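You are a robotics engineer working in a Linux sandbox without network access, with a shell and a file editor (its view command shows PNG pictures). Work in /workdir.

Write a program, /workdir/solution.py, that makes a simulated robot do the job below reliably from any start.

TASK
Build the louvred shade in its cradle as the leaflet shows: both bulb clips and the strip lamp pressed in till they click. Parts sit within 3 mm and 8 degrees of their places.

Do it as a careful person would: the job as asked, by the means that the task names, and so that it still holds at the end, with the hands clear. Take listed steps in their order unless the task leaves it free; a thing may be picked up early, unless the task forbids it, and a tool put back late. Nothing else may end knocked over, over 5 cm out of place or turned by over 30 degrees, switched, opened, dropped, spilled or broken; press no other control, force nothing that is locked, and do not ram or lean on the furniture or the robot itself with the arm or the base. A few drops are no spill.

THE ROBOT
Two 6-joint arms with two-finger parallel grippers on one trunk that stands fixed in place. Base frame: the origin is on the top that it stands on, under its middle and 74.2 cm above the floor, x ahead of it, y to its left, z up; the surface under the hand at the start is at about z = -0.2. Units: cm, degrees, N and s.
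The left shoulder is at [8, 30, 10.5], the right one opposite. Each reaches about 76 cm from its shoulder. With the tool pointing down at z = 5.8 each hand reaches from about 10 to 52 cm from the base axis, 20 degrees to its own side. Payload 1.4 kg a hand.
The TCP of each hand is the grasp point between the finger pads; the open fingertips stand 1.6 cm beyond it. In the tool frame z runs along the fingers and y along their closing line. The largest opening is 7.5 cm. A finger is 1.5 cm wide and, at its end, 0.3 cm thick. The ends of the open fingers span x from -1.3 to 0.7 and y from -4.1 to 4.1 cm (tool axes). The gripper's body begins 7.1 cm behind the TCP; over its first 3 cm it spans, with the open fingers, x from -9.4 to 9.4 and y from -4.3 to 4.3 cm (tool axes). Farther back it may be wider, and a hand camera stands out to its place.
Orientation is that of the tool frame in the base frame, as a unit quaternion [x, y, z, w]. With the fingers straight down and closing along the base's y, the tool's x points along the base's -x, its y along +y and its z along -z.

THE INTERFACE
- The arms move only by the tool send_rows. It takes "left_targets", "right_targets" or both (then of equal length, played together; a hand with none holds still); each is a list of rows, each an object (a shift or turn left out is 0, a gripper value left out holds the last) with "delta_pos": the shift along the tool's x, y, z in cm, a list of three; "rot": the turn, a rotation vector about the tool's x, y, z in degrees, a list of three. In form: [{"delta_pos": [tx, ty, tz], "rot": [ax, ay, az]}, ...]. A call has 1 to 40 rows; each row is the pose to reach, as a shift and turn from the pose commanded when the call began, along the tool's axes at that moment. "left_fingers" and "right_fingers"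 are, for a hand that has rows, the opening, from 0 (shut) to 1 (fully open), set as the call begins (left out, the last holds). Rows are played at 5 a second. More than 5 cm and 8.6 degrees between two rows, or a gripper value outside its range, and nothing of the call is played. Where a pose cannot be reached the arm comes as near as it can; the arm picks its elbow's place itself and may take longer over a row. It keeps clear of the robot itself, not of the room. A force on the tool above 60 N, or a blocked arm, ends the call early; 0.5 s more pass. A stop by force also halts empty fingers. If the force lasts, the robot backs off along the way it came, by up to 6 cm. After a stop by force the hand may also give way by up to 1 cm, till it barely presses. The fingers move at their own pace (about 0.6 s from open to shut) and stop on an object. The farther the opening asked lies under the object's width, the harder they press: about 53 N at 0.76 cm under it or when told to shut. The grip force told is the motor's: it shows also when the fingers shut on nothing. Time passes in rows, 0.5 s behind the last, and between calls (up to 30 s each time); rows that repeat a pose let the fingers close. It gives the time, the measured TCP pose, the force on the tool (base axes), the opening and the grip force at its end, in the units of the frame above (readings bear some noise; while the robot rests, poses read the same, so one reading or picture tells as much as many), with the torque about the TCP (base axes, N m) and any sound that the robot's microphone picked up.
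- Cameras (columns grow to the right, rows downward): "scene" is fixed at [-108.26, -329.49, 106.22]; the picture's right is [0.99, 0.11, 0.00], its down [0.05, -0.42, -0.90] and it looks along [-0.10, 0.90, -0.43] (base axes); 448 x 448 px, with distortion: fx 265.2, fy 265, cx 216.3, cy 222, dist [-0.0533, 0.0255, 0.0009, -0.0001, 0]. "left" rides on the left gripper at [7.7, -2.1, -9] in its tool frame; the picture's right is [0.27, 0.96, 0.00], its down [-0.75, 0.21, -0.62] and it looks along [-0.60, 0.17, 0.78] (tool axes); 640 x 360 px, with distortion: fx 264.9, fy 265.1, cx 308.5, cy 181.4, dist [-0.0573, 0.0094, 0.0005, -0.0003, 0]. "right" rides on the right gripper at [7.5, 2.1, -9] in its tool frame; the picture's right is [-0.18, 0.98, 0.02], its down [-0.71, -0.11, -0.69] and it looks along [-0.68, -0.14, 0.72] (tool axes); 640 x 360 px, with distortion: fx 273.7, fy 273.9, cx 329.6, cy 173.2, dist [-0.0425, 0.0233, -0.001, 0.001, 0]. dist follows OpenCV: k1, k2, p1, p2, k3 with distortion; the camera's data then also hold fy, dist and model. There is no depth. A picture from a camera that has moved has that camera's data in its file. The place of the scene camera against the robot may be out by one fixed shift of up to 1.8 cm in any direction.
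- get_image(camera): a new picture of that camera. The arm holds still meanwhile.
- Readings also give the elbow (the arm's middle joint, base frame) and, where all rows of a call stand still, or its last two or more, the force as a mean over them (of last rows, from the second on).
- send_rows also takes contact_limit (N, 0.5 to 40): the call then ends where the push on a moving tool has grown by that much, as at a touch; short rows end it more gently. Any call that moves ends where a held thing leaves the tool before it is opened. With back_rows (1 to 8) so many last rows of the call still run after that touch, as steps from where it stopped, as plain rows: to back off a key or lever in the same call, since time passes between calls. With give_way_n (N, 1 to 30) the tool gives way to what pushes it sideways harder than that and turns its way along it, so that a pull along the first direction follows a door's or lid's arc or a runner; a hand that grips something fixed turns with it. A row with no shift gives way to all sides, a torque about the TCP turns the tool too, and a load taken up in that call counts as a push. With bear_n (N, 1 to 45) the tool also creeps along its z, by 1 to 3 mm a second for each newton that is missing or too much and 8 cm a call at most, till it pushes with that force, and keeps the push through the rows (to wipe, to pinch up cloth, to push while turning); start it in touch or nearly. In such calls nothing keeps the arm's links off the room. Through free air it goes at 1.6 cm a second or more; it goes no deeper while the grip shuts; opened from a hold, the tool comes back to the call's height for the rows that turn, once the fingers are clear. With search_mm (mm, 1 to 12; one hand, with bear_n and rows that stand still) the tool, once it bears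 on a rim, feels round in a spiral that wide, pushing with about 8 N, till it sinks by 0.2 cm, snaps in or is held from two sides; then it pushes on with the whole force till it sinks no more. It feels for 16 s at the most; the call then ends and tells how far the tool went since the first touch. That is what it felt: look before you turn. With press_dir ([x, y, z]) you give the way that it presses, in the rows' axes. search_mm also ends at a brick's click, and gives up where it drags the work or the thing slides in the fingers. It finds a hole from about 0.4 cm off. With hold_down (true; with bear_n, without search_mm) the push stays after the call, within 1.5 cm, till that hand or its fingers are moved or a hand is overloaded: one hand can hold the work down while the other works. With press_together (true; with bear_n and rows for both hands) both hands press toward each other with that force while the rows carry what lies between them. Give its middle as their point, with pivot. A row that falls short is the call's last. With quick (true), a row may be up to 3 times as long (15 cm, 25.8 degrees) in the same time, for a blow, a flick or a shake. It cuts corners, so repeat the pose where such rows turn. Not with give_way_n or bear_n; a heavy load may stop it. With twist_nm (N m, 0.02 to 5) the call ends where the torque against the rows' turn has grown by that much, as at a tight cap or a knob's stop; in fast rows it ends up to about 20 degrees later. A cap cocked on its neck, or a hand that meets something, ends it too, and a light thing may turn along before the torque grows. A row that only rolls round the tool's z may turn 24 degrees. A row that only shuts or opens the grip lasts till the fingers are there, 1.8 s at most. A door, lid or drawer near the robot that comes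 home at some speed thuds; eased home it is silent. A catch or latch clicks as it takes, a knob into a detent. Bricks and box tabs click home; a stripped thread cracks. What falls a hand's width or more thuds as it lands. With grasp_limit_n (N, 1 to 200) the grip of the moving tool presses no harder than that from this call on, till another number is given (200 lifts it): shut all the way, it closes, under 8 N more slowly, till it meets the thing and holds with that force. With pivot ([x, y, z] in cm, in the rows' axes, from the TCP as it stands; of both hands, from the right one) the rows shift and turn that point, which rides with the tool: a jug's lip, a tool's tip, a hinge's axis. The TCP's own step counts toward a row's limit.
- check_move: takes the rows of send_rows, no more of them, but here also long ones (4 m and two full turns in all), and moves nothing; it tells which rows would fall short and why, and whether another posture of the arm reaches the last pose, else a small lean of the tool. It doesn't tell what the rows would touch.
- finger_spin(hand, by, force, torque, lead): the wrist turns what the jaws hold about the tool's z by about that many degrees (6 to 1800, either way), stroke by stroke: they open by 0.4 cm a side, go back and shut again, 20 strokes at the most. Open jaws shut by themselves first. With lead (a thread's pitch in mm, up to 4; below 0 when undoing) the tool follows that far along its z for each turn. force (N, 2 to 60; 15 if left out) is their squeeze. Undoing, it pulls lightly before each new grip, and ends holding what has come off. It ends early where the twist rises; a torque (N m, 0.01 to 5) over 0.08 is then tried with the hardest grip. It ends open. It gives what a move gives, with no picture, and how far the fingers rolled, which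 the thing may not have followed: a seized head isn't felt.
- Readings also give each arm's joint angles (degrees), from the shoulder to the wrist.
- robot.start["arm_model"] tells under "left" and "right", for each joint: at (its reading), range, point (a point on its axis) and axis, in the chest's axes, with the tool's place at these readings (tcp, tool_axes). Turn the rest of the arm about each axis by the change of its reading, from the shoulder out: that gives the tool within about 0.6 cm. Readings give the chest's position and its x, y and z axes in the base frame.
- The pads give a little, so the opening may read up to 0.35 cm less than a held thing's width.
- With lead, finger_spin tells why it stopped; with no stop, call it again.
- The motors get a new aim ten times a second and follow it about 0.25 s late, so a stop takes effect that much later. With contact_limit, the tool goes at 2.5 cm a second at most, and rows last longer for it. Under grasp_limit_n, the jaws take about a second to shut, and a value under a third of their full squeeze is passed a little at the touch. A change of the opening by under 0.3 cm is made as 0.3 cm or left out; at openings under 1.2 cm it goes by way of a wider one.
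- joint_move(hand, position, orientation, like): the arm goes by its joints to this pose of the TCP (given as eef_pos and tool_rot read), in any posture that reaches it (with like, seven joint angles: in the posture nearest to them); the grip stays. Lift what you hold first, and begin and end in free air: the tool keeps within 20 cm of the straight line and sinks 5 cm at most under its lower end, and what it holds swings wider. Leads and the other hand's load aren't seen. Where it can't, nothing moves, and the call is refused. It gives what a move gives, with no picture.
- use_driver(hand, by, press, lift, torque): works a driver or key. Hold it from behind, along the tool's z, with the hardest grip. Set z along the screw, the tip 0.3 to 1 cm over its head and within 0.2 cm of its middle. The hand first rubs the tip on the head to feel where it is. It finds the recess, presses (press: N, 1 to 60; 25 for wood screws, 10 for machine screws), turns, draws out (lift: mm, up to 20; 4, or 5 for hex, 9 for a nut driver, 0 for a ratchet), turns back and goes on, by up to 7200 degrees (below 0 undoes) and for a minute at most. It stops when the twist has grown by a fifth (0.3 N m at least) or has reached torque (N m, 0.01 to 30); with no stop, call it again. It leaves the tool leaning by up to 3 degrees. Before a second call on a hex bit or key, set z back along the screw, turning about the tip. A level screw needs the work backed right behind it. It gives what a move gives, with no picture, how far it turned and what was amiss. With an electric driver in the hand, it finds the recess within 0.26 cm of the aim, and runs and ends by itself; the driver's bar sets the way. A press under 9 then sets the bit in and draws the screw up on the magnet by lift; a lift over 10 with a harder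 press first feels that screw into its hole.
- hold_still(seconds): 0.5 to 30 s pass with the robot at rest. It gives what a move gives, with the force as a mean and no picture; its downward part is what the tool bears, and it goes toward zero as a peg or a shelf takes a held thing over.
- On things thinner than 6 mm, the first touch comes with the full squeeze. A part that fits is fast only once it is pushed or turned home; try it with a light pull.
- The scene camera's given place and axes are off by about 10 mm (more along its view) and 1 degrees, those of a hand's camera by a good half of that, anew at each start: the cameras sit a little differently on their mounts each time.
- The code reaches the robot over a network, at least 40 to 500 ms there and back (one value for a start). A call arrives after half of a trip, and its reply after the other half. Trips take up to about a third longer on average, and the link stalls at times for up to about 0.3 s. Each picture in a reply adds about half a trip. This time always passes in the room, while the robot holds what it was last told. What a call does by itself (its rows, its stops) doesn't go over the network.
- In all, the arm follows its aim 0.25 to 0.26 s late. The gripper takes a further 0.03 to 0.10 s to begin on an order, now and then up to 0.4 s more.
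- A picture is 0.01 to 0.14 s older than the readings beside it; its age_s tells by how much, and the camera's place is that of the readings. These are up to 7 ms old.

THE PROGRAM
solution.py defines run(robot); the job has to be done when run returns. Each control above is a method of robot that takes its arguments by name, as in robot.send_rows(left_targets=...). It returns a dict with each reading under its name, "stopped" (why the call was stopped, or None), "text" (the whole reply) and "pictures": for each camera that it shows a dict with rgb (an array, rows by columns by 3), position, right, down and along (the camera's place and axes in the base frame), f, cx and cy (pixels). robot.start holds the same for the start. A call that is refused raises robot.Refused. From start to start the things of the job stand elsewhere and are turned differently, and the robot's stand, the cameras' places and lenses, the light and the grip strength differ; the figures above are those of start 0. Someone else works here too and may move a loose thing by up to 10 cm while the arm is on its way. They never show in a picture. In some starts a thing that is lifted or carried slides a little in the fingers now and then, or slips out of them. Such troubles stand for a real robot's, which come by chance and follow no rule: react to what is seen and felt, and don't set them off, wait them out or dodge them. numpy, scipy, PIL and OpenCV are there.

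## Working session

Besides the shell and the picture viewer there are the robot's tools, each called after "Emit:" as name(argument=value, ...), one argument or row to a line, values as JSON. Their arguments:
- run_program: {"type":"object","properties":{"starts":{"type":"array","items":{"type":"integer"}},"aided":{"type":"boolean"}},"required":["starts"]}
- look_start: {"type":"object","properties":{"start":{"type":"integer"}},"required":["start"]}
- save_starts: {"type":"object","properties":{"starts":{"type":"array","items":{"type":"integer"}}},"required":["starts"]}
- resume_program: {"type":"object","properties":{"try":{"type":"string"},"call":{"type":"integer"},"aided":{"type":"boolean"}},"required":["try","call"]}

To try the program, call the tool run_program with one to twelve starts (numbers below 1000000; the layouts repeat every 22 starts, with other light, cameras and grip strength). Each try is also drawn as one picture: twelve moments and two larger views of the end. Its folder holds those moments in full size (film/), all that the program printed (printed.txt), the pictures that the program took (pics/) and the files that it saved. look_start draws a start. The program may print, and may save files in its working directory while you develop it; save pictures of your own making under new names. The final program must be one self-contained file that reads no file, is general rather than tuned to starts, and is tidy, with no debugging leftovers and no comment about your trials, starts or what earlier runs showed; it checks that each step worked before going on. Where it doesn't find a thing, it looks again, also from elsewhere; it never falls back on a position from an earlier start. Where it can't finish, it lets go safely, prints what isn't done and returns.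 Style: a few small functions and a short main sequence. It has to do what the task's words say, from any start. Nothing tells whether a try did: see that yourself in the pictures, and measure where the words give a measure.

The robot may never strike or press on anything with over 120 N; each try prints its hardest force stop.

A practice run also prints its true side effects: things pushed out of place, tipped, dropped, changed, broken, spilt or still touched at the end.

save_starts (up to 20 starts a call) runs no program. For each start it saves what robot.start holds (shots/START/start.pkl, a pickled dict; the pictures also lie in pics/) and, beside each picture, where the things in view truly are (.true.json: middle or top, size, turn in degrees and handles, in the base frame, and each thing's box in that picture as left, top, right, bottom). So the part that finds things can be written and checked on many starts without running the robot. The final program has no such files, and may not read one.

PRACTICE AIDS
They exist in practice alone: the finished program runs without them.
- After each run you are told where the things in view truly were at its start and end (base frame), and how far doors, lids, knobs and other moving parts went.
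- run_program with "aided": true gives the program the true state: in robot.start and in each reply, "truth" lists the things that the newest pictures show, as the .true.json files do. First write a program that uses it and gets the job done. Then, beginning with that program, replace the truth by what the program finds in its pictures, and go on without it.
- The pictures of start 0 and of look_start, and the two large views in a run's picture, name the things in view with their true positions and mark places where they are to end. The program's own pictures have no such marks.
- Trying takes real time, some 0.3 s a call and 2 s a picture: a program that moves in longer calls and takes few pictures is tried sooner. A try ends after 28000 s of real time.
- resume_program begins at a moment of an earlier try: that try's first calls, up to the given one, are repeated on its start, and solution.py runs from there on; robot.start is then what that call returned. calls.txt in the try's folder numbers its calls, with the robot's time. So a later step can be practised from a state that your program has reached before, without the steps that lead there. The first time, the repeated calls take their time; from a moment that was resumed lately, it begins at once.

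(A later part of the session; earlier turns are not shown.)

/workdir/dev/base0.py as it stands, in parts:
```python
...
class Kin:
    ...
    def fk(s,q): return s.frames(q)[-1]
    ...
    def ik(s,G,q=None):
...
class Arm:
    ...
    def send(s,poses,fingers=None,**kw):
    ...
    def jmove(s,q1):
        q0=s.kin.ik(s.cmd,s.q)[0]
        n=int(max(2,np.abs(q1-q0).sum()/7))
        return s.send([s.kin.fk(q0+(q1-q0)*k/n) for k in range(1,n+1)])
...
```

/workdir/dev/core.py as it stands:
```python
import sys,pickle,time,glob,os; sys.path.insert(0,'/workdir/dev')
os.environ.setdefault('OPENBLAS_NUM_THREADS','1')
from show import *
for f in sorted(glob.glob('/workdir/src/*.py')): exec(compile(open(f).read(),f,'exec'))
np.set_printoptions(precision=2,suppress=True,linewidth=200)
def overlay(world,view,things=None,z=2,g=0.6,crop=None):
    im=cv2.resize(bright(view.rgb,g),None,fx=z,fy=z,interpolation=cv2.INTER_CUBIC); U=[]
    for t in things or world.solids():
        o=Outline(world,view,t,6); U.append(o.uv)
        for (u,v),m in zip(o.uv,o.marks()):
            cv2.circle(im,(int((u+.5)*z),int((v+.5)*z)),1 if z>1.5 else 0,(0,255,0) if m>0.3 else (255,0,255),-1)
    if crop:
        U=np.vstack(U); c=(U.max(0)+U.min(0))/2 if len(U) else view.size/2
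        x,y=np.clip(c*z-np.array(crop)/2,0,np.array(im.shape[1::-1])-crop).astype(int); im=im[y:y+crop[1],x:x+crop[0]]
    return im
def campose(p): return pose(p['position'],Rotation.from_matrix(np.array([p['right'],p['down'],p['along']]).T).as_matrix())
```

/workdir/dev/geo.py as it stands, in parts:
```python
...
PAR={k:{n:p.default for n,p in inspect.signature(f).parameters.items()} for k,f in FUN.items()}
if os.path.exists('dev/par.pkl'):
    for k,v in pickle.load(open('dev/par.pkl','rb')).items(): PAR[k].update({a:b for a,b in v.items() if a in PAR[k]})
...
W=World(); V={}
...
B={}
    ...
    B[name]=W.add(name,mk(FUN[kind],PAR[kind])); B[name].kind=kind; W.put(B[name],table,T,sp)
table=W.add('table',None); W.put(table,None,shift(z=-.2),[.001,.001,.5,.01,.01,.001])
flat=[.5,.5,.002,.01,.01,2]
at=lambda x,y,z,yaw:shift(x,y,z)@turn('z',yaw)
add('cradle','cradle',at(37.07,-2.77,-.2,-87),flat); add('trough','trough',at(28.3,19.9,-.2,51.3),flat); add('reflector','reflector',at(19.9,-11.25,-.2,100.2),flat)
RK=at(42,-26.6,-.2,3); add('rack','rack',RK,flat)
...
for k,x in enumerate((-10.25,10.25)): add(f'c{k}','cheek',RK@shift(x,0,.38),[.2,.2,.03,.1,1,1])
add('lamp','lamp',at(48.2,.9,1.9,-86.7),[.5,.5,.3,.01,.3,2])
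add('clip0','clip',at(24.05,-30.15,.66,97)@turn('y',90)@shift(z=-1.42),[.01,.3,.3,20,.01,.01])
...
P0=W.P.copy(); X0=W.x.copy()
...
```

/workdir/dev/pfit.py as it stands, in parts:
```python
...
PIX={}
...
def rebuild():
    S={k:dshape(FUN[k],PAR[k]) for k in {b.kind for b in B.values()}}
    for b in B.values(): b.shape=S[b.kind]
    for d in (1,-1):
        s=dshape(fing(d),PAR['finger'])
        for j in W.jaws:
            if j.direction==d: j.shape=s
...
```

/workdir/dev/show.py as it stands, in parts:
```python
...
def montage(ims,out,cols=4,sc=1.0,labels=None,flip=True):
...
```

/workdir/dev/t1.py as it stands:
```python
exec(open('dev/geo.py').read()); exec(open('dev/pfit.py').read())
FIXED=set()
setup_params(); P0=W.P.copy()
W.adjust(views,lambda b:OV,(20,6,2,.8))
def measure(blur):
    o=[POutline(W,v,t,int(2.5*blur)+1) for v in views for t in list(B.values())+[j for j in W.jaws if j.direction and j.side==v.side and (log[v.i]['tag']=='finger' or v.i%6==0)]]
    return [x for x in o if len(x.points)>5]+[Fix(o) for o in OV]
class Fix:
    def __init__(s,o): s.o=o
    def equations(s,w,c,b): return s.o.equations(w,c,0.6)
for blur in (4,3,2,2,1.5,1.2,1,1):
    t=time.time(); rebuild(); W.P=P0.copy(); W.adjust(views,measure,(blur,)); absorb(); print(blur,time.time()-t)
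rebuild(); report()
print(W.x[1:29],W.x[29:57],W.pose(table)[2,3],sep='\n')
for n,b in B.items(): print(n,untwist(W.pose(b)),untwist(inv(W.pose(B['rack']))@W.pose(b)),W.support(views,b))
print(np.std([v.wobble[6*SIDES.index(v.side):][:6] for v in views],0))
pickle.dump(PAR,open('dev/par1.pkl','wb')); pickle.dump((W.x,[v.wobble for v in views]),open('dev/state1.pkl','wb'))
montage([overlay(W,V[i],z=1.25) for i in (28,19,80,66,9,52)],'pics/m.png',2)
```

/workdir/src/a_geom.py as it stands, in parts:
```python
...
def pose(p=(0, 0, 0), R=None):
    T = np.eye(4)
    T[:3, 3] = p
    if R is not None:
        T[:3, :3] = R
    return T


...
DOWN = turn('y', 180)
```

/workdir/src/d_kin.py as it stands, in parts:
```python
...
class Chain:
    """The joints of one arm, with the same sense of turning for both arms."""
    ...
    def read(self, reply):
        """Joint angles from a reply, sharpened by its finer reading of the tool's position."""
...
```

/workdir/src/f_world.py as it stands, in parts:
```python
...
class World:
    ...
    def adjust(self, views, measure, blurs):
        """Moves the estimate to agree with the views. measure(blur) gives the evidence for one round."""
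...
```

View /workdir/pics/m.png

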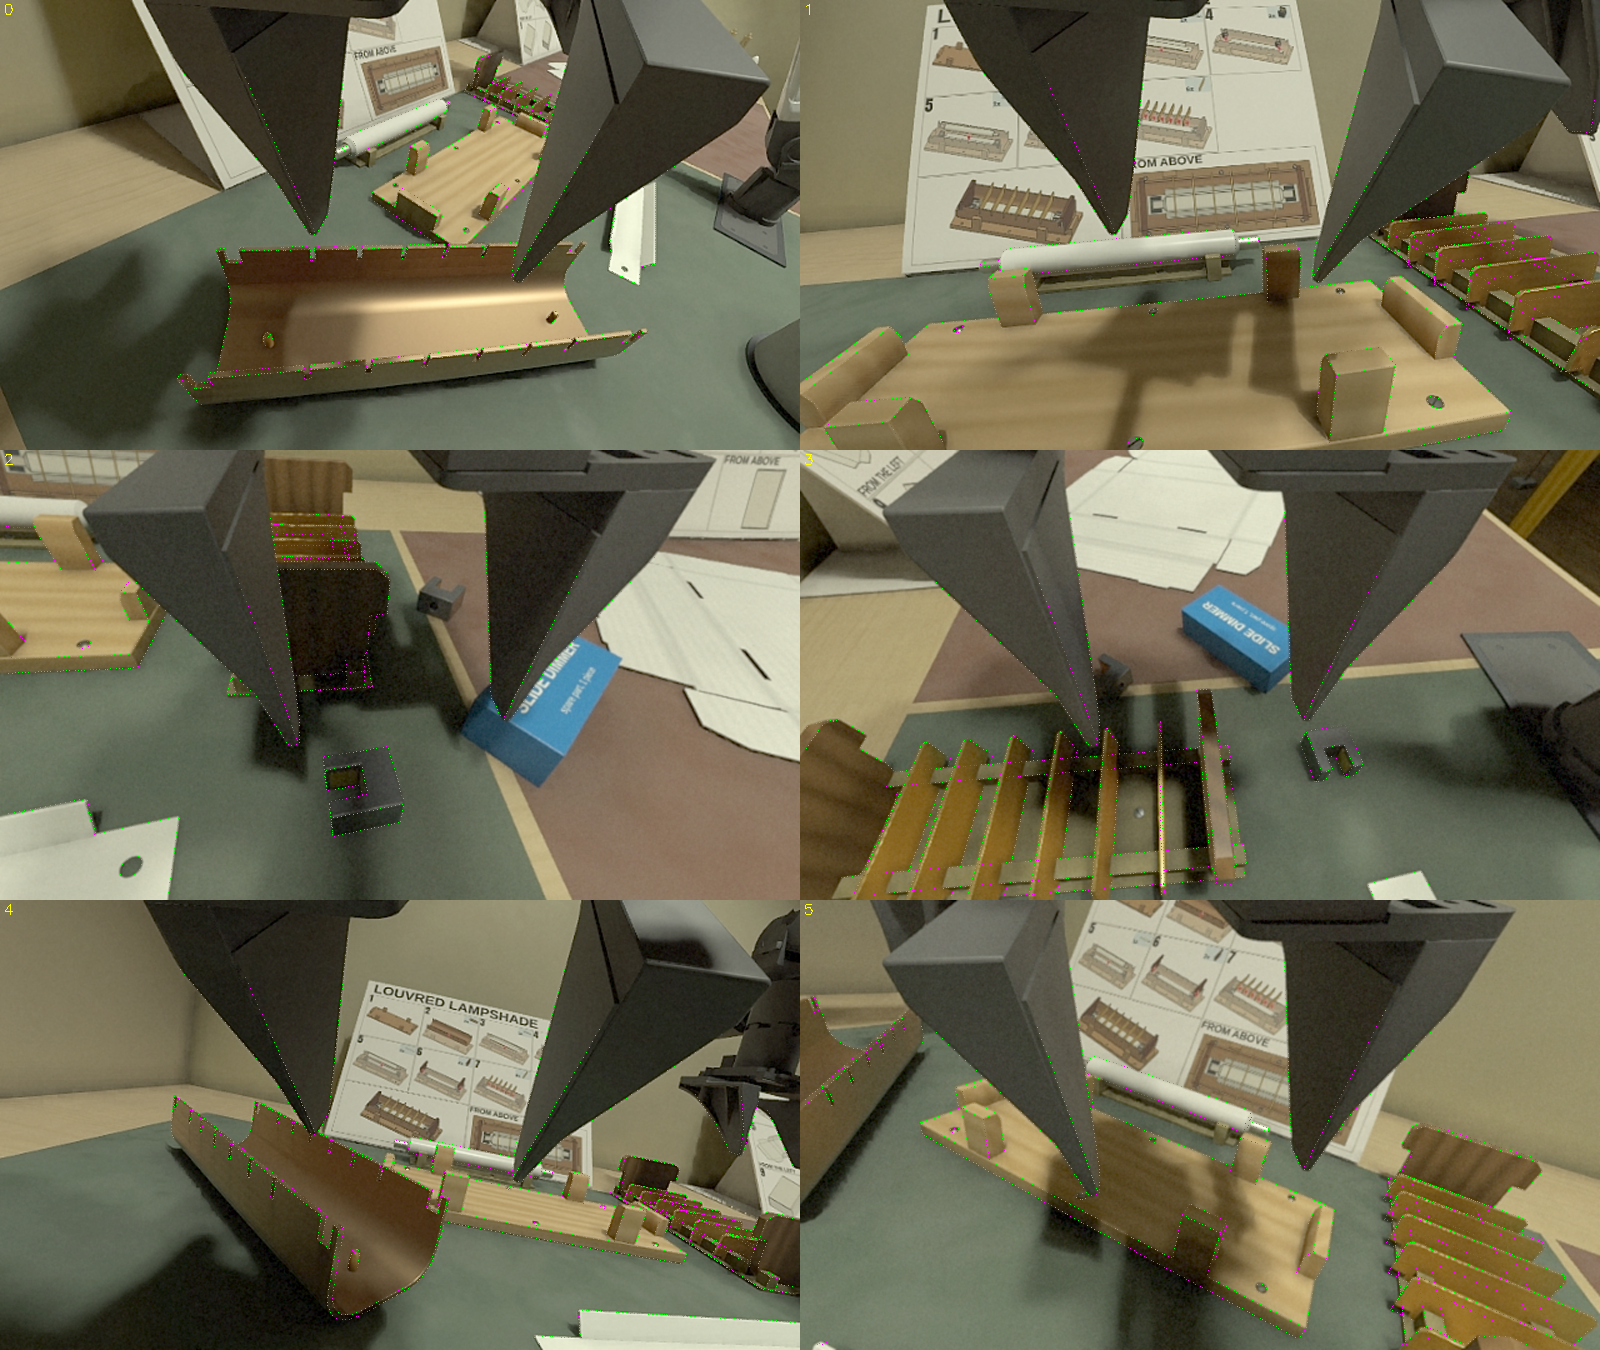

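```bash
cd /workdir && sed -i 's/\[.001,.001,.5,.01,.01,.001\]/[.001,.001,.5,.7,.7,.001]/; s/at(48.2,.9,1.9,-86.7)/at(48.4,.8,1.95,-86.8)/' dev/geo.py && python3 - <<'EOF'
import pickle
P=pickle.load(open('dev/par1.pkl','rb'))
P['trough'].update(t=.3,H=5.6,sw=.16); P['reflector'].update(t=.1,wz=1.35); P['lamp'].update(r=.55,R=1.25,l0=9.7,l1=9.3); P['louvre'].update(t=.1); P['rack'].update(H=.4,h=1.6)
pickle.dump(P,open('dev/par.pkl','wb'))
s=open('dev/t1.py').read()
s=s.replace("FIXED=set()","FIXED={('reflector','t'),('louvre','t'),('rack','H')}")
s=s.replace("for blur in (4,3,2,2,1.5,1.2,1,1):","""rebuild(); W.P=P0.copy(); ii=np.concatenate([PIX[k] for k in PAR if k!='finger']); W.P[ii,ii]=1e-8; W.adjust(views,measure,(4,2,1.5,1))
for blur in (1,.9,.8,.8):""")
s=s.replace("montage([overlay(W,V[i],z=1.25) for i in (28,19,80,66,9,52)],'pics/m.png',2)","montage([overlay(W,V[i],[B[k] for k in n],z=3,crop=(780,500)) for i,n in ((4,['trough']),(18,['lamp']),(77,['clip0']),(52,['l2','l3']),(74,['c0']),(20,['reflector']))],'pics/m.png',2)")
open('dev/t1.py','w').write(s)
EOF
python3 dev/t1.py
```

```text
1 5.169189929962158
0.9 5.28879189491272
0.8 5.231764078140259
0.8 5.219031095504761
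trough L=14.000 W=4.189 t=0.270 H=5.553 zs=4.354 zc=4.400 p=3.203 sw=0.165 c0=12.645 c1=13.575 R=2.345 px=10.997 pr=0.289 ph=1.195 ph2=1.525 fl=0.300
cradle L=15.191 W=5.582 H=1.044 p0=7.424 p1=9.591 pi=4.307 po=5.590 ph=4.472 pc=3.931 pt=4.588 e0=14.120 e1=15.205 ew=2.380 eh=3.075 ec=2.524 et=14.404 sx=12.524 sy=4.601 sr=0.315
reflector L=12.403 W=1.594 t=0.097 wl=9.501 wy=2.486 wz=1.316 hx=11.013 hr=0.351
clip T=0.861 W=1.363 H=2.842 b=1.322 i=0.698
lamp L=11.541 r=0.597 l0=9.814 r0=0.800 l1=9.433 R=1.247
louvre t=0.117 W=4.672 H=2.856 c=0.282
cheek t=0.382 W=4.676 H=6.552 c=0.632 w=3.769 zs=4.021 R=1.902
rack L=11.974 W=3.978 H=0.389 l=11.988 y0=2.509 y1=3.493 h=1.593
finger z0=1.352 f0=0.590 b0=-0.580 i0=-0.055 t0=0.283 z1=-1.269 t1=0.752 z2=-4.949 f2=0.601 b2=-6.349 i2=0.295 t2=2.286
[-1.77  0.19 -0.3  -3.43 -1.35 -1.41  0.05  0.04  0.04  0.15  0.36  0.19  0.15  0.13  0.13  0.07  0.15  0.06  0.14 -0.16  0.05  0.06  0.55  0.63 -0.16  0.12  0.15 -0.01]
[-1.15 -0.03  0.04 -0.59  0.78 -0.2   0.04  0.04  0.03  0.12  0.18  0.12  0.16  0.13  0.13  0.19  0.14  0.09  0.02  0.05 -0.1  -0.03 -0.26  0.39 -0.55  0.14 -0.9   0.01]
-0.06305393905672371
cradle [ 37.15  -2.86  -0.59  -0.62   0.66 -86.78] [ -3.47  23.97   0.11   0.07   0.01 -89.99] (np.float64(0.6698308932813275), 24906)
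trough [28.25 19.77 -0.53  0.4   0.84 51.17] [-11.1   47.06   0.06   0.06   0.02  47.96] (np.float64(0.5313659365433108), 15049)
reflector [ 19.94 -11.27  -0.36   0.81   0.7  100.11] [-21.13  16.53   0.08   0.09   0.04  96.9 ] (np.float64(0.6571350935078506), 10145)
rack [ 41.96 -26.59  -0.76  -0.02   0.86   3.21] [0. 0. 0. 0. 0. 0.] (np.float64(0.4235910119271875), 10569)
l0 [ 34.68 -26.99  -0.22  -0.03  -2.56   3.19] [-7.3   0.01  0.43 -0.1  -3.41 -0.02] (np.float64(0.4881353696812544), 2165)
l1 [ 37.65 -26.84  -0.28  -0.3    2.98   3.24] [-4.32 -0.    0.42 -0.22  2.13  0.02] (np.float64(0.4960016786668162), 2493)
l2 [ 40.57 -26.67  -0.32  -0.23   3.07   3.21] [-1.4  -0.    0.42 -0.14  2.22 -0.  ] (np.float64(0.47786383564594886), 2823)
l3 [ 43.48 -26.51  -0.37  -0.19   3.44   3.23] [ 1.52  0.    0.41 -0.1   2.59  0.02] (np.float64(0.4902870373597087), 2878)
l4 [ 46.4  -26.35  -0.4   -0.42   3.31   3.21] [ 4.44 -0.    0.43 -0.33  2.46 -0.  ] (np.float64(0.4774191151176392), 3097)
l5 [ 49.32 -26.18  -0.44  -0.01  -3.35   3.31] [ 7.37  0.    0.43 -0.11 -4.2   0.1 ] (np.float64(0.4955407857323407), 3117)
c0 [ 31.76 -27.17  -0.18  -0.08   0.91   3.22] [-10.23  -0.     0.43  -0.06   0.05   0.01] (np.float64(0.613536394312909), 3834)
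c1 [ 52.22 -26.02  -0.48  -0.08   0.75   3.22] [10.27 -0.01  0.43 -0.06 -0.1   0.  ] (np.float64(0.6233087392368908), 3766)
lamp [ 48.63   0.79   1.31  -0.71   0.69 -86.82] [  8.16  26.96   2.19  -0.03   0.04 -90.04] (np.float64(0.4916769561894546), 6055)
clip0 [ 24.17 -31.53   0.39 -74.53  66.02  75.71] [-18.06  -3.94   0.88 -72.6   67.04  72.71] (np.float64(0.4299877358086701), 2932)
[0.02 0.03 0.02 0.04 0.06 0.03]
```

View /workdir/pics/m.png

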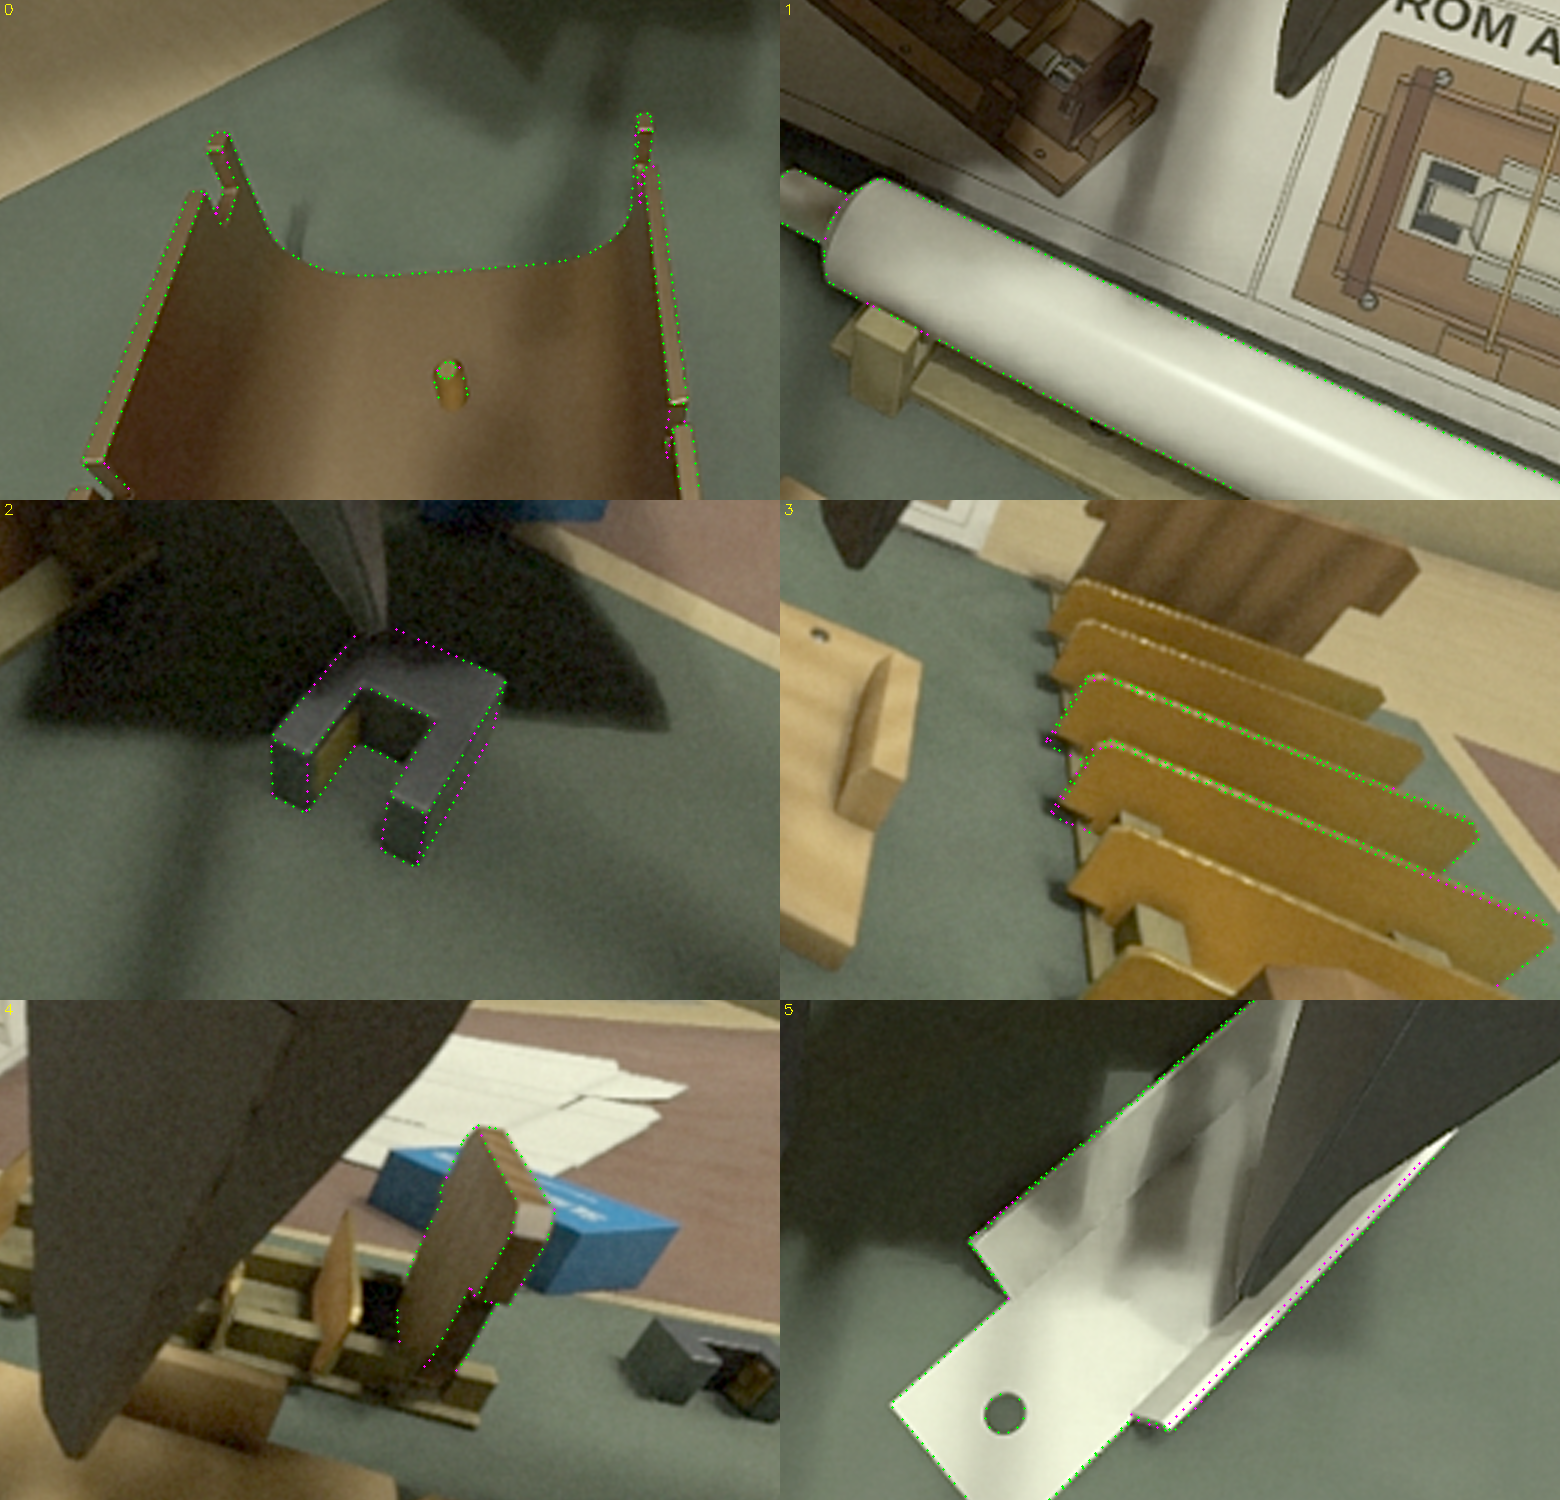

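```bash
cd /workdir && cat > dev/s3.py <<'EOF'
def run(robot):
    np.set_printoptions(precision=2,suppress=True,linewidth=200)
    a=Arm(robot,'right'); k=a.kin; c=Chain('right')
    def show(tag):
        q=c.read(a.r); print(tag,a.r['clock'],q-q0,k.ik(a.cmd)[0]-q,np.array(a.r['right_eef_pos'])-k.fk(q0)[:3,3],a.r['stopped'] or ''); return q
    q0=k.ik(pose([30,-8,9],DOWN))[0]
    a.jmove(q0); show('arrive')
    for i in range(4): a.send([a.cmd]*2); show('same')
    a.r=robot.hold_still(seconds=5); show('hold')
    for d in (0.3,0.6,0.8,1.0,1.1,1.2,1.3,1.4,1.5,1.6,1.7,1.8,1.9,2.0,2.1,2.2,2.3,2.4,2.5,1.5,1,.8,.6,.5,.4,.3,.2,.1,0,-.1,-.2):
        a.send([k.fk(q0+d)]); show(f'ramp {d:5.2f}')
    rng=np.random.default_rng(0)
    for t in range(4):
        q0=q0+rng.uniform(-3,3,6)
        a.send([k.fk(q0+s*A*np.array([.5,1,1,1,.9,.9])) for A,s in zip(np.arange(1.4,0.45,-.08),[1,-1]*9) for _ in range(3)]+[k.fk(q0)]); show('dither')
    fr=np.array([.45,1,.9,.9,.8,.8])
    for t in range(5):
        q=c.read(a.r); q0=q0+rng.uniform(-2,2,6); qc=q0+0.75*fr*np.sign(q0-q); sg=np.sign(q0-q)
        for it in range(6):
            a.send([k.fk(qc)]); q=show(f'loop {it}')
            e=q0-q; same=np.sign(e)==sg; big=np.abs(e)>0.04
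            qc=np.where(big,np.where(same,qc+0.8*e,q0+0.75*fr*np.sign(e)),q0); sg=np.where(big,np.sign(e),0)
EOF
cat src/a_geom.py src/d_kin.py dev/base0.py dev/s3.py > solution.py
```

```text
(no output)
```

Emit:
run_program(
  starts=[0],
)

```text
start 0: the program crashed; ended at 48 s after 39 calls; force stops 0; side effects: none; picture: runs/006_start0/film.png
truly, at the start (base frame, cm): slotted trough middle [27.1, 20.4, 2.5], turned 53.0 degrees; brass louvre middle [34.6, -26.3, 1.6], turned 5.0 degrees; brass louvre middle [37.6, -26.0, 1.6], turned 5.0 degrees; brass louvre middle [40.6, -25.8, 1.6], turned 5.0 degrees; brass louvre middle [43.5, -25.5, 1.6], turned 5.0 degrees; brass louvre middle [46.4, -25.3, 1.6], turned 5.0 degrees; brass louvre middle [49.2, -25.1, 1.6], turned 5.0 degrees; walnut end cheek middle [31.7, -26.5, 3.4], turned 5.0 degrees; walnut end cheek middle [52.2, -24.8, 3.4], turned 5.0 degrees; bulb clip middle [39.5, -36.1, 0.6], turned 39.0 degrees; strip lamp middle [47.8, 1.9, 1.9], turned -85.0 degrees; dimmer packet middle [29.0, -39.8, 1.1], turned -47.0 degrees; white spares box inner wall middle [41.5, -52.7, -0.1], turned to 0.0 degrees (shut 90.0, open 0.0); white spares box wall top middle [40.6, -55.2, -0.1], turned to 0.0 degrees (shut 90.0, open 0.0); white spares box front wall middle [39.7, -57.7, -0.1], turned to -0.0 degrees (shut 90.0, open 0.0); leaflet middle [61.2, 3.8, 13.0], turned -85.0 degrees
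truly, at the end (base frame, cm): slotted trough middle [27.1, 20.4, 2.5], turned 53.0 degrees; brass louvre middle [34.6, -26.3, 1.6], turned 5.0 degrees; brass louvre middle [37.6, -26.0, 1.6], turned 5.0 degrees; brass louvre middle [40.6, -25.8, 1.6], turned 5.0 degrees; brass louvre middle [43.5, -25.5, 1.6], turned 5.0 degrees; brass louvre middle [46.4, -25.3, 1.6], turned 5.0 degrees; walnut end cheek middle [31.7, -26.5, 3.4], turned 5.0 degrees; walnut end cheek middle [52.2, -24.8, 3.4], turned 5.0 degrees; bulb clip middle [39.5, -36.1, 0.6], turned 39.0 degrees; strip lamp middle [47.8, 1.9, 1.9], turned -85.0 degrees; leaflet middle [61.2, 3.8, 13.0], turned -85.0 degrees; dimmer packet middle [29.0, -39.8, 1.1], turned -47.0 degrees
truly, parts that move: white spares box inner wall turns from 90 (shut) to 0 (open) degrees: 0 at the start, 0 to 0 on the way, 0 at the end; white spares box wall top turns from 90 (shut) to 0 (open) degrees: 0 at the start, 0 to 0 on the way, 0 at the end; white spares box front wall turns from 90 (shut) to 0 (open) degrees: -0 at the start, -0 to -0 on the way, -0 at the end
 1.63] [0.49 0.98 0.69 0.86 0.58 0.77] [-1.57 -0.46 -1.32] 
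ramp  2.50 29.3 [1.91 1.42 1.71 1.64 1.82 1.63] [0.59 1.08 0.79 0.86 0.68 0.87] [-1.6  -0.48 -1.31] 
ramp  1.50 30.1 [1.63 1.38 1.68 1.55 1.7  1.63] [-0.13  0.12 -0.18 -0.05 -0.2  -0.13] [-1.48 -0.53 -1.28] 
ramp  1.00 31.0 [1.54 1.37 1.68 1.45 1.6  1.53] [-0.54 -0.37 -0.68 -0.45 -0.6  -0.53] [-1.43 -0.52 -1.28] 
ramp  0.80 31.8 [1.29 1.36 1.65 1.33 1.47 1.54] [-0.49 -0.56 -0.85 -0.53 -0.67 -0.74] [-1.31 -0.55 -1.27] 
ramp  0.60 32.6 [1.23 1.35 1.66 1.14 1.4  1.43] [-0.63 -0.75 -1.06 -0.54 -0.8  -0.83] [-1.24 -0.52 -1.28] 
ramp  0.50 33.5 [1.05 1.33 1.7  1.02 1.29 1.24] [-0.55 -0.83 -1.2  -0.52 -0.79 -0.74] [-1.17 -0.56 -1.29] 
ramp  0.40 34.3 [1.07 1.37 1.61 1.1  1.29 1.24] [-0.67 -0.97 -1.21 -0.7  -0.89 -0.84] [-1.17 -0.55 -1.28] 
ramp  0.30 35.1 [0.74 1.35 1.61 1.02 1.   1.24] [-0.44 -1.05 -1.31 -0.72 -0.7  -0.94] [-1.07 -0.59 -1.26] 
ramp  0.20 36.0 [0.71 1.31 1.37 0.91 0.91 0.93] [-0.51 -1.11 -1.17 -0.71 -0.71 -0.73] [-0.95 -0.51 -1.16] 
ramp  0.10 36.8 [0.62 1.31 1.18 0.93 0.91 0.83] [-0.52 -1.21 -1.08 -0.83 -0.81 -0.73] [-0.85 -0.5  -1.09] 
ramp  0.00 37.6 [0.6  1.32 1.12 0.85 0.82 0.83] [-0.6  -1.32 -1.12 -0.85 -0.82 -0.83] [-0.81 -0.45 -1.08] 
ramp -0.10 38.5 [0.54 1.33 0.78 0.8  0.7  0.84] [-0.64 -1.43 -0.88 -0.9  -0.8  -0.94] [-0.67 -0.33 -0.96] 
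ramp -0.20 39.4 [0.39 1.32 0.79 0.62 0.58 0.74] [-0.59 -1.52 -0.99 -0.82 -0.78 -0.94] [-0.58 -0.33 -0.97] 
dither 47.4 [ 0.15 -0.14  0.71 -0.48  0.15  0.05] [-0.15  0.14 -0.71  0.48 -0.15 -0.05] [-0.11 -0.03 -0.24] 
Traceback (most recent call last):
  File "solution.py", line 232, in run
    a.send([k.fk(q0+s*A*np.array([.5,1,1,1,.9,.9])) for A,s in zip(np.arange(1.4,0.45,-.08),[1,-1]*9) for _ in range(3)]+[k.fk(q0)]); show('dither')
    ~~~~~~^^^^^^^^^^^^^^^^^^^^^^^^^^^^^^^^^^^^^^^^^^^^^^^^^^^^^^^^^^^^^^^^^^^^^^^^^^^^^^^^^^^^^^^^^^^^^^^^^^^^^^^^^^^^^^^^^^^^^^^^^^
  File "solution.py", line 201, in send
    s.r=s.robot.send_rows(**a,**kw); s.cmd=P
        ~~~~~~~~~~~~~~~~~^^^^^^^^^^
Refused: row 1 steps farther than a row can; nothing moved
```

```bash
cd /workdir; cat runs/006_start0/printed.txt
```

```text
arrive 3.6 [-0.37  1.54 -0.84  1.18 -0.6  -1.36] [ 0.37 -1.54  0.84 -1.18  0.6   1.36] [-0.08 -0.21 -0.4 ] 
same 4.6 [-0.33  1.33 -0.68  0.84 -0.41 -0.76] [ 0.33 -1.33  0.68 -0.84  0.41  0.76] [-0.01 -0.15 -0.38] 
same 5.7 [-0.33  1.33 -0.68  0.84 -0.41 -0.76] [ 0.33 -1.33  0.68 -0.84  0.41  0.76] [-0.01 -0.15 -0.38] 
same 6.7 [-0.33  1.33 -0.68  0.84 -0.41 -0.76] [ 0.33 -1.33  0.68 -0.84  0.41  0.76] [-0.01 -0.15 -0.38] 
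same 7.7 [-0.33  1.33 -0.68  0.84 -0.41 -0.76] [ 0.33 -1.33  0.68 -0.84  0.41  0.76] [-0.01 -0.15 -0.38] 
hold 13.3 [-0.33  1.33 -0.68  0.84 -0.41 -0.76] [ 0.33 -1.33  0.68 -0.84  0.41  0.76] [-0.01 -0.15 -0.38] 
ramp  0.30 14.2 [-0.29  1.29 -0.31  0.85 -0.39 -0.57] [ 0.59 -0.99  0.61 -0.55  0.69  0.87] [-0.16 -0.23 -0.49] 
ramp  0.60 15.2 [ 0.12  1.32  0.15  0.88 -0.09 -0.06] [ 0.48 -0.72  0.45 -0.28  0.69  0.66] [-0.44 -0.23 -0.69] 
ramp  0.80 16.0 [0.33 1.38 0.18 0.94 0.1  0.13] [ 0.47 -0.58  0.62 -0.14  0.7   0.67] [-0.52 -0.2  -0.73] 
ramp  1.00 16.9 [0.66 1.39 0.23 0.98 0.29 0.24] [ 0.34 -0.39  0.77  0.02  0.71  0.76] [-0.64 -0.12 -0.76] 
ramp  1.10 17.7 [0.71 1.41 0.26 1.   0.41 0.44] [ 0.39 -0.31  0.84  0.1   0.69  0.66] [-0.66 -0.13 -0.79] 
ramp  1.20 18.5 [0.73 1.36 0.87 0.95 0.5  0.53] [ 0.47 -0.16  0.33  0.25  0.7   0.67] [-0.86 -0.3  -0.98] 
ramp  1.30 19.4 [0.86 1.36 0.87 1.05 0.79 0.64] [ 0.44 -0.06  0.43  0.25  0.51  0.66] [-0.89 -0.33 -0.99] 
ramp  1.40 20.2 [0.85 1.39 0.87 1.12 0.79 0.64] [0.55 0.01 0.53 0.28 0.61 0.76] [-0.91 -0.35 -1.  ] 
ramp  1.50 21.0 [0.87 1.37 0.88 1.05 0.78 0.64] [0.63 0.13 0.62 0.45 0.72 0.86] [-0.9  -0.33 -1.  ] 
ramp  1.60 21.9 [1.16 1.33 1.17 1.08 1.09 0.73] [0.44 0.27 0.43 0.52 0.51 0.87] [-1.07 -0.37 -1.09] 
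ramp  1.70 22.7 [1.29 1.41 1.31 1.15 1.17 0.94] [0.41 0.29 0.39 0.55 0.53 0.76] [-1.18 -0.38 -1.18] 
ramp  1.80 23.5 [1.33 1.41 1.3  1.14 1.21 1.03] [0.47 0.39 0.5  0.66 0.59 0.77] [-1.18 -0.36 -1.18] 
ramp  1.90 24.3 [1.4  1.37 1.28 1.15 1.22 1.03] [0.5  0.53 0.62 0.75 0.68 0.87] [-1.2  -0.33 -1.15] 
ramp  2.00 25.2 [1.71 1.37 1.47 1.14 1.51 1.43] [0.29 0.63 0.53 0.86 0.49 0.57] [-1.33 -0.3  -1.23] 
ramp  2.10 26.0 [1.74 1.39 1.44 1.19 1.6  1.54] [0.36 0.71 0.66 0.91 0.5  0.56] [-1.33 -0.3  -1.23] 
ramp  2.20 26.8 [1.9  1.43 1.6  1.22 1.67 1.54] [0.3  0.77 0.6  0.98 0.53 0.66] [-1.45 -0.31 -1.31] 
ramp  2.30 27.7 [1.86 1.45 1.58 1.49 1.69 1.64] [0.44 0.85 0.72 0.81 0.61 0.66] [-1.51 -0.39 -1.29] 
ramp  2.40 28.5 [1.91 1.42 1.71 1.54 1.82 1.63] [0.49 0.98 0.69 0.86 0.58 0.77] [-1.57 -0.46 -1.32] 
ramp  2.50 29.3 [1.91 1.42 1.71 1.64 1.82 1.63] [0.59 1.08 0.79 0.86 0.68 0.87] [-1.6  -0.48 -1.31] 
ramp  1.50 30.1 [1.63 1.38 1.68 1.55 1.7  1.63] [-0.13  0.12 -0.18 -0.05 -0.2  -0.13] [-1.48 -0.53 -1.28] 
ramp  1.00 31.0 [1.54 1.37 1.68 1.45 1.6  1.53] [-0.54 -0.37 -0.68 -0.45 -0.6  -0.53] [-1.43 -0.52 -1.28] 
ramp  0.80 31.8 [1.29 1.36 1.65 1.33 1.47 1.54] [-0.49 -0.56 -0.85 -0.53 -0.67 -0.74] [-1.31 -0.55 -1.27] 
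ramp  0.60 32.6 [1.23 1.35 1.66 1.14 1.4  1.43] [-0.63 -0.75 -1.06 -0.54 -0.8  -0.83] [-1.24 -0.52 -1.28] 
ramp  0.50 33.5 [1.05 1.33 1.7  1.02 1.29 1.24] [-0.55 -0.83 -1.2  -0.52 -0.79 -0.74] [-1.17 -0.56 -1.29] 
ramp  0.40 34.3 [1.07 1.37 1.61 1.1  1.29 1.24] [-0.67 -0.97 -1.21 -0.7  -0.89 -0.84] [-1.17 -0.55 -1.28] 
ramp  0.30 35.1 [0.74 1.35 1.61 1.02 1.   1.24] [-0.44 -1.05 -1.31 -0.72 -0.7  -0.94] [-1.07 -0.59 -1.26] 
ramp  0.20 36.0 [0.71 1.31 1.37 0.91 0.91 0.93] [-0.51 -1.11 -1.17 -0.71 -0.71 -0.73] [-0.95 -0.51 -1.16] 
ramp  0.10 36.8 [0.62 1.31 1.18 0.93 0.91 0.83] [-0.52 -1.21 -1.08 -0.83 -0.81 -0.73] [-0.85 -0.5  -1.09] 
ramp  0.00 37.6 [0.6  1.32 1.12 0.85 0.82 0.83] [-0.6  -1.32 -1.12 -0.85 -0.82 -0.83] [-0.81 -0.45 -1.08] 
ramp -0.10 38.5 [0.54 1.33 0.78 0.8  0.7  0.84] [-0.64 -1.43 -0.88 -0.9  -0.8  -0.94] [-0.67 -0.33 -0.96] 
ramp -0.20 39.4 [0.39 1.32 0.79 0.62 0.58 0.74] [-0.59 -1.52 -0.99 -0.82 -0.78 -0.94] [-0.58 -0.33 -0.97] 
dither 47.4 [ 0.15 -0.14  0.71 -0.48  0.15  0.05] [-0.15  0.14 -0.71  0.48 -0.15 -0.05] [-0.11 -0.03 -0.24] 
Traceback (most recent call last):
  File "solution.py", line 232, in run
    a.send([k.fk(q0+s*A*np.array([.5,1,1,1,.9,.9])) for A,s in zip(np.arange(1.4,0.45,-.08),[1,-1]*9) for _ in range(3)]+[k.fk(q0)]); show('dither')
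    ~~~~~~^^^^^^^^^^^^^^^^^^^^^^^^^^^^^^^^^^^^^^^^^^^^^^^^^^^^^^^^^^^^^^^^^^^^^^^^^^^^^^^^^^^^^^^^^^^^^^^^^^^^^^^^^^^^^^^^^^^^^^^^^^
  File "solution.py", line 201, in send
    s.r=s.robot.send_rows(**a,**kw); s.cmd=P
        ~~~~~~~~~~~~~~~~~^^^^^^^^^^
Refused: row 1 steps farther than a row can; nothing moved
```

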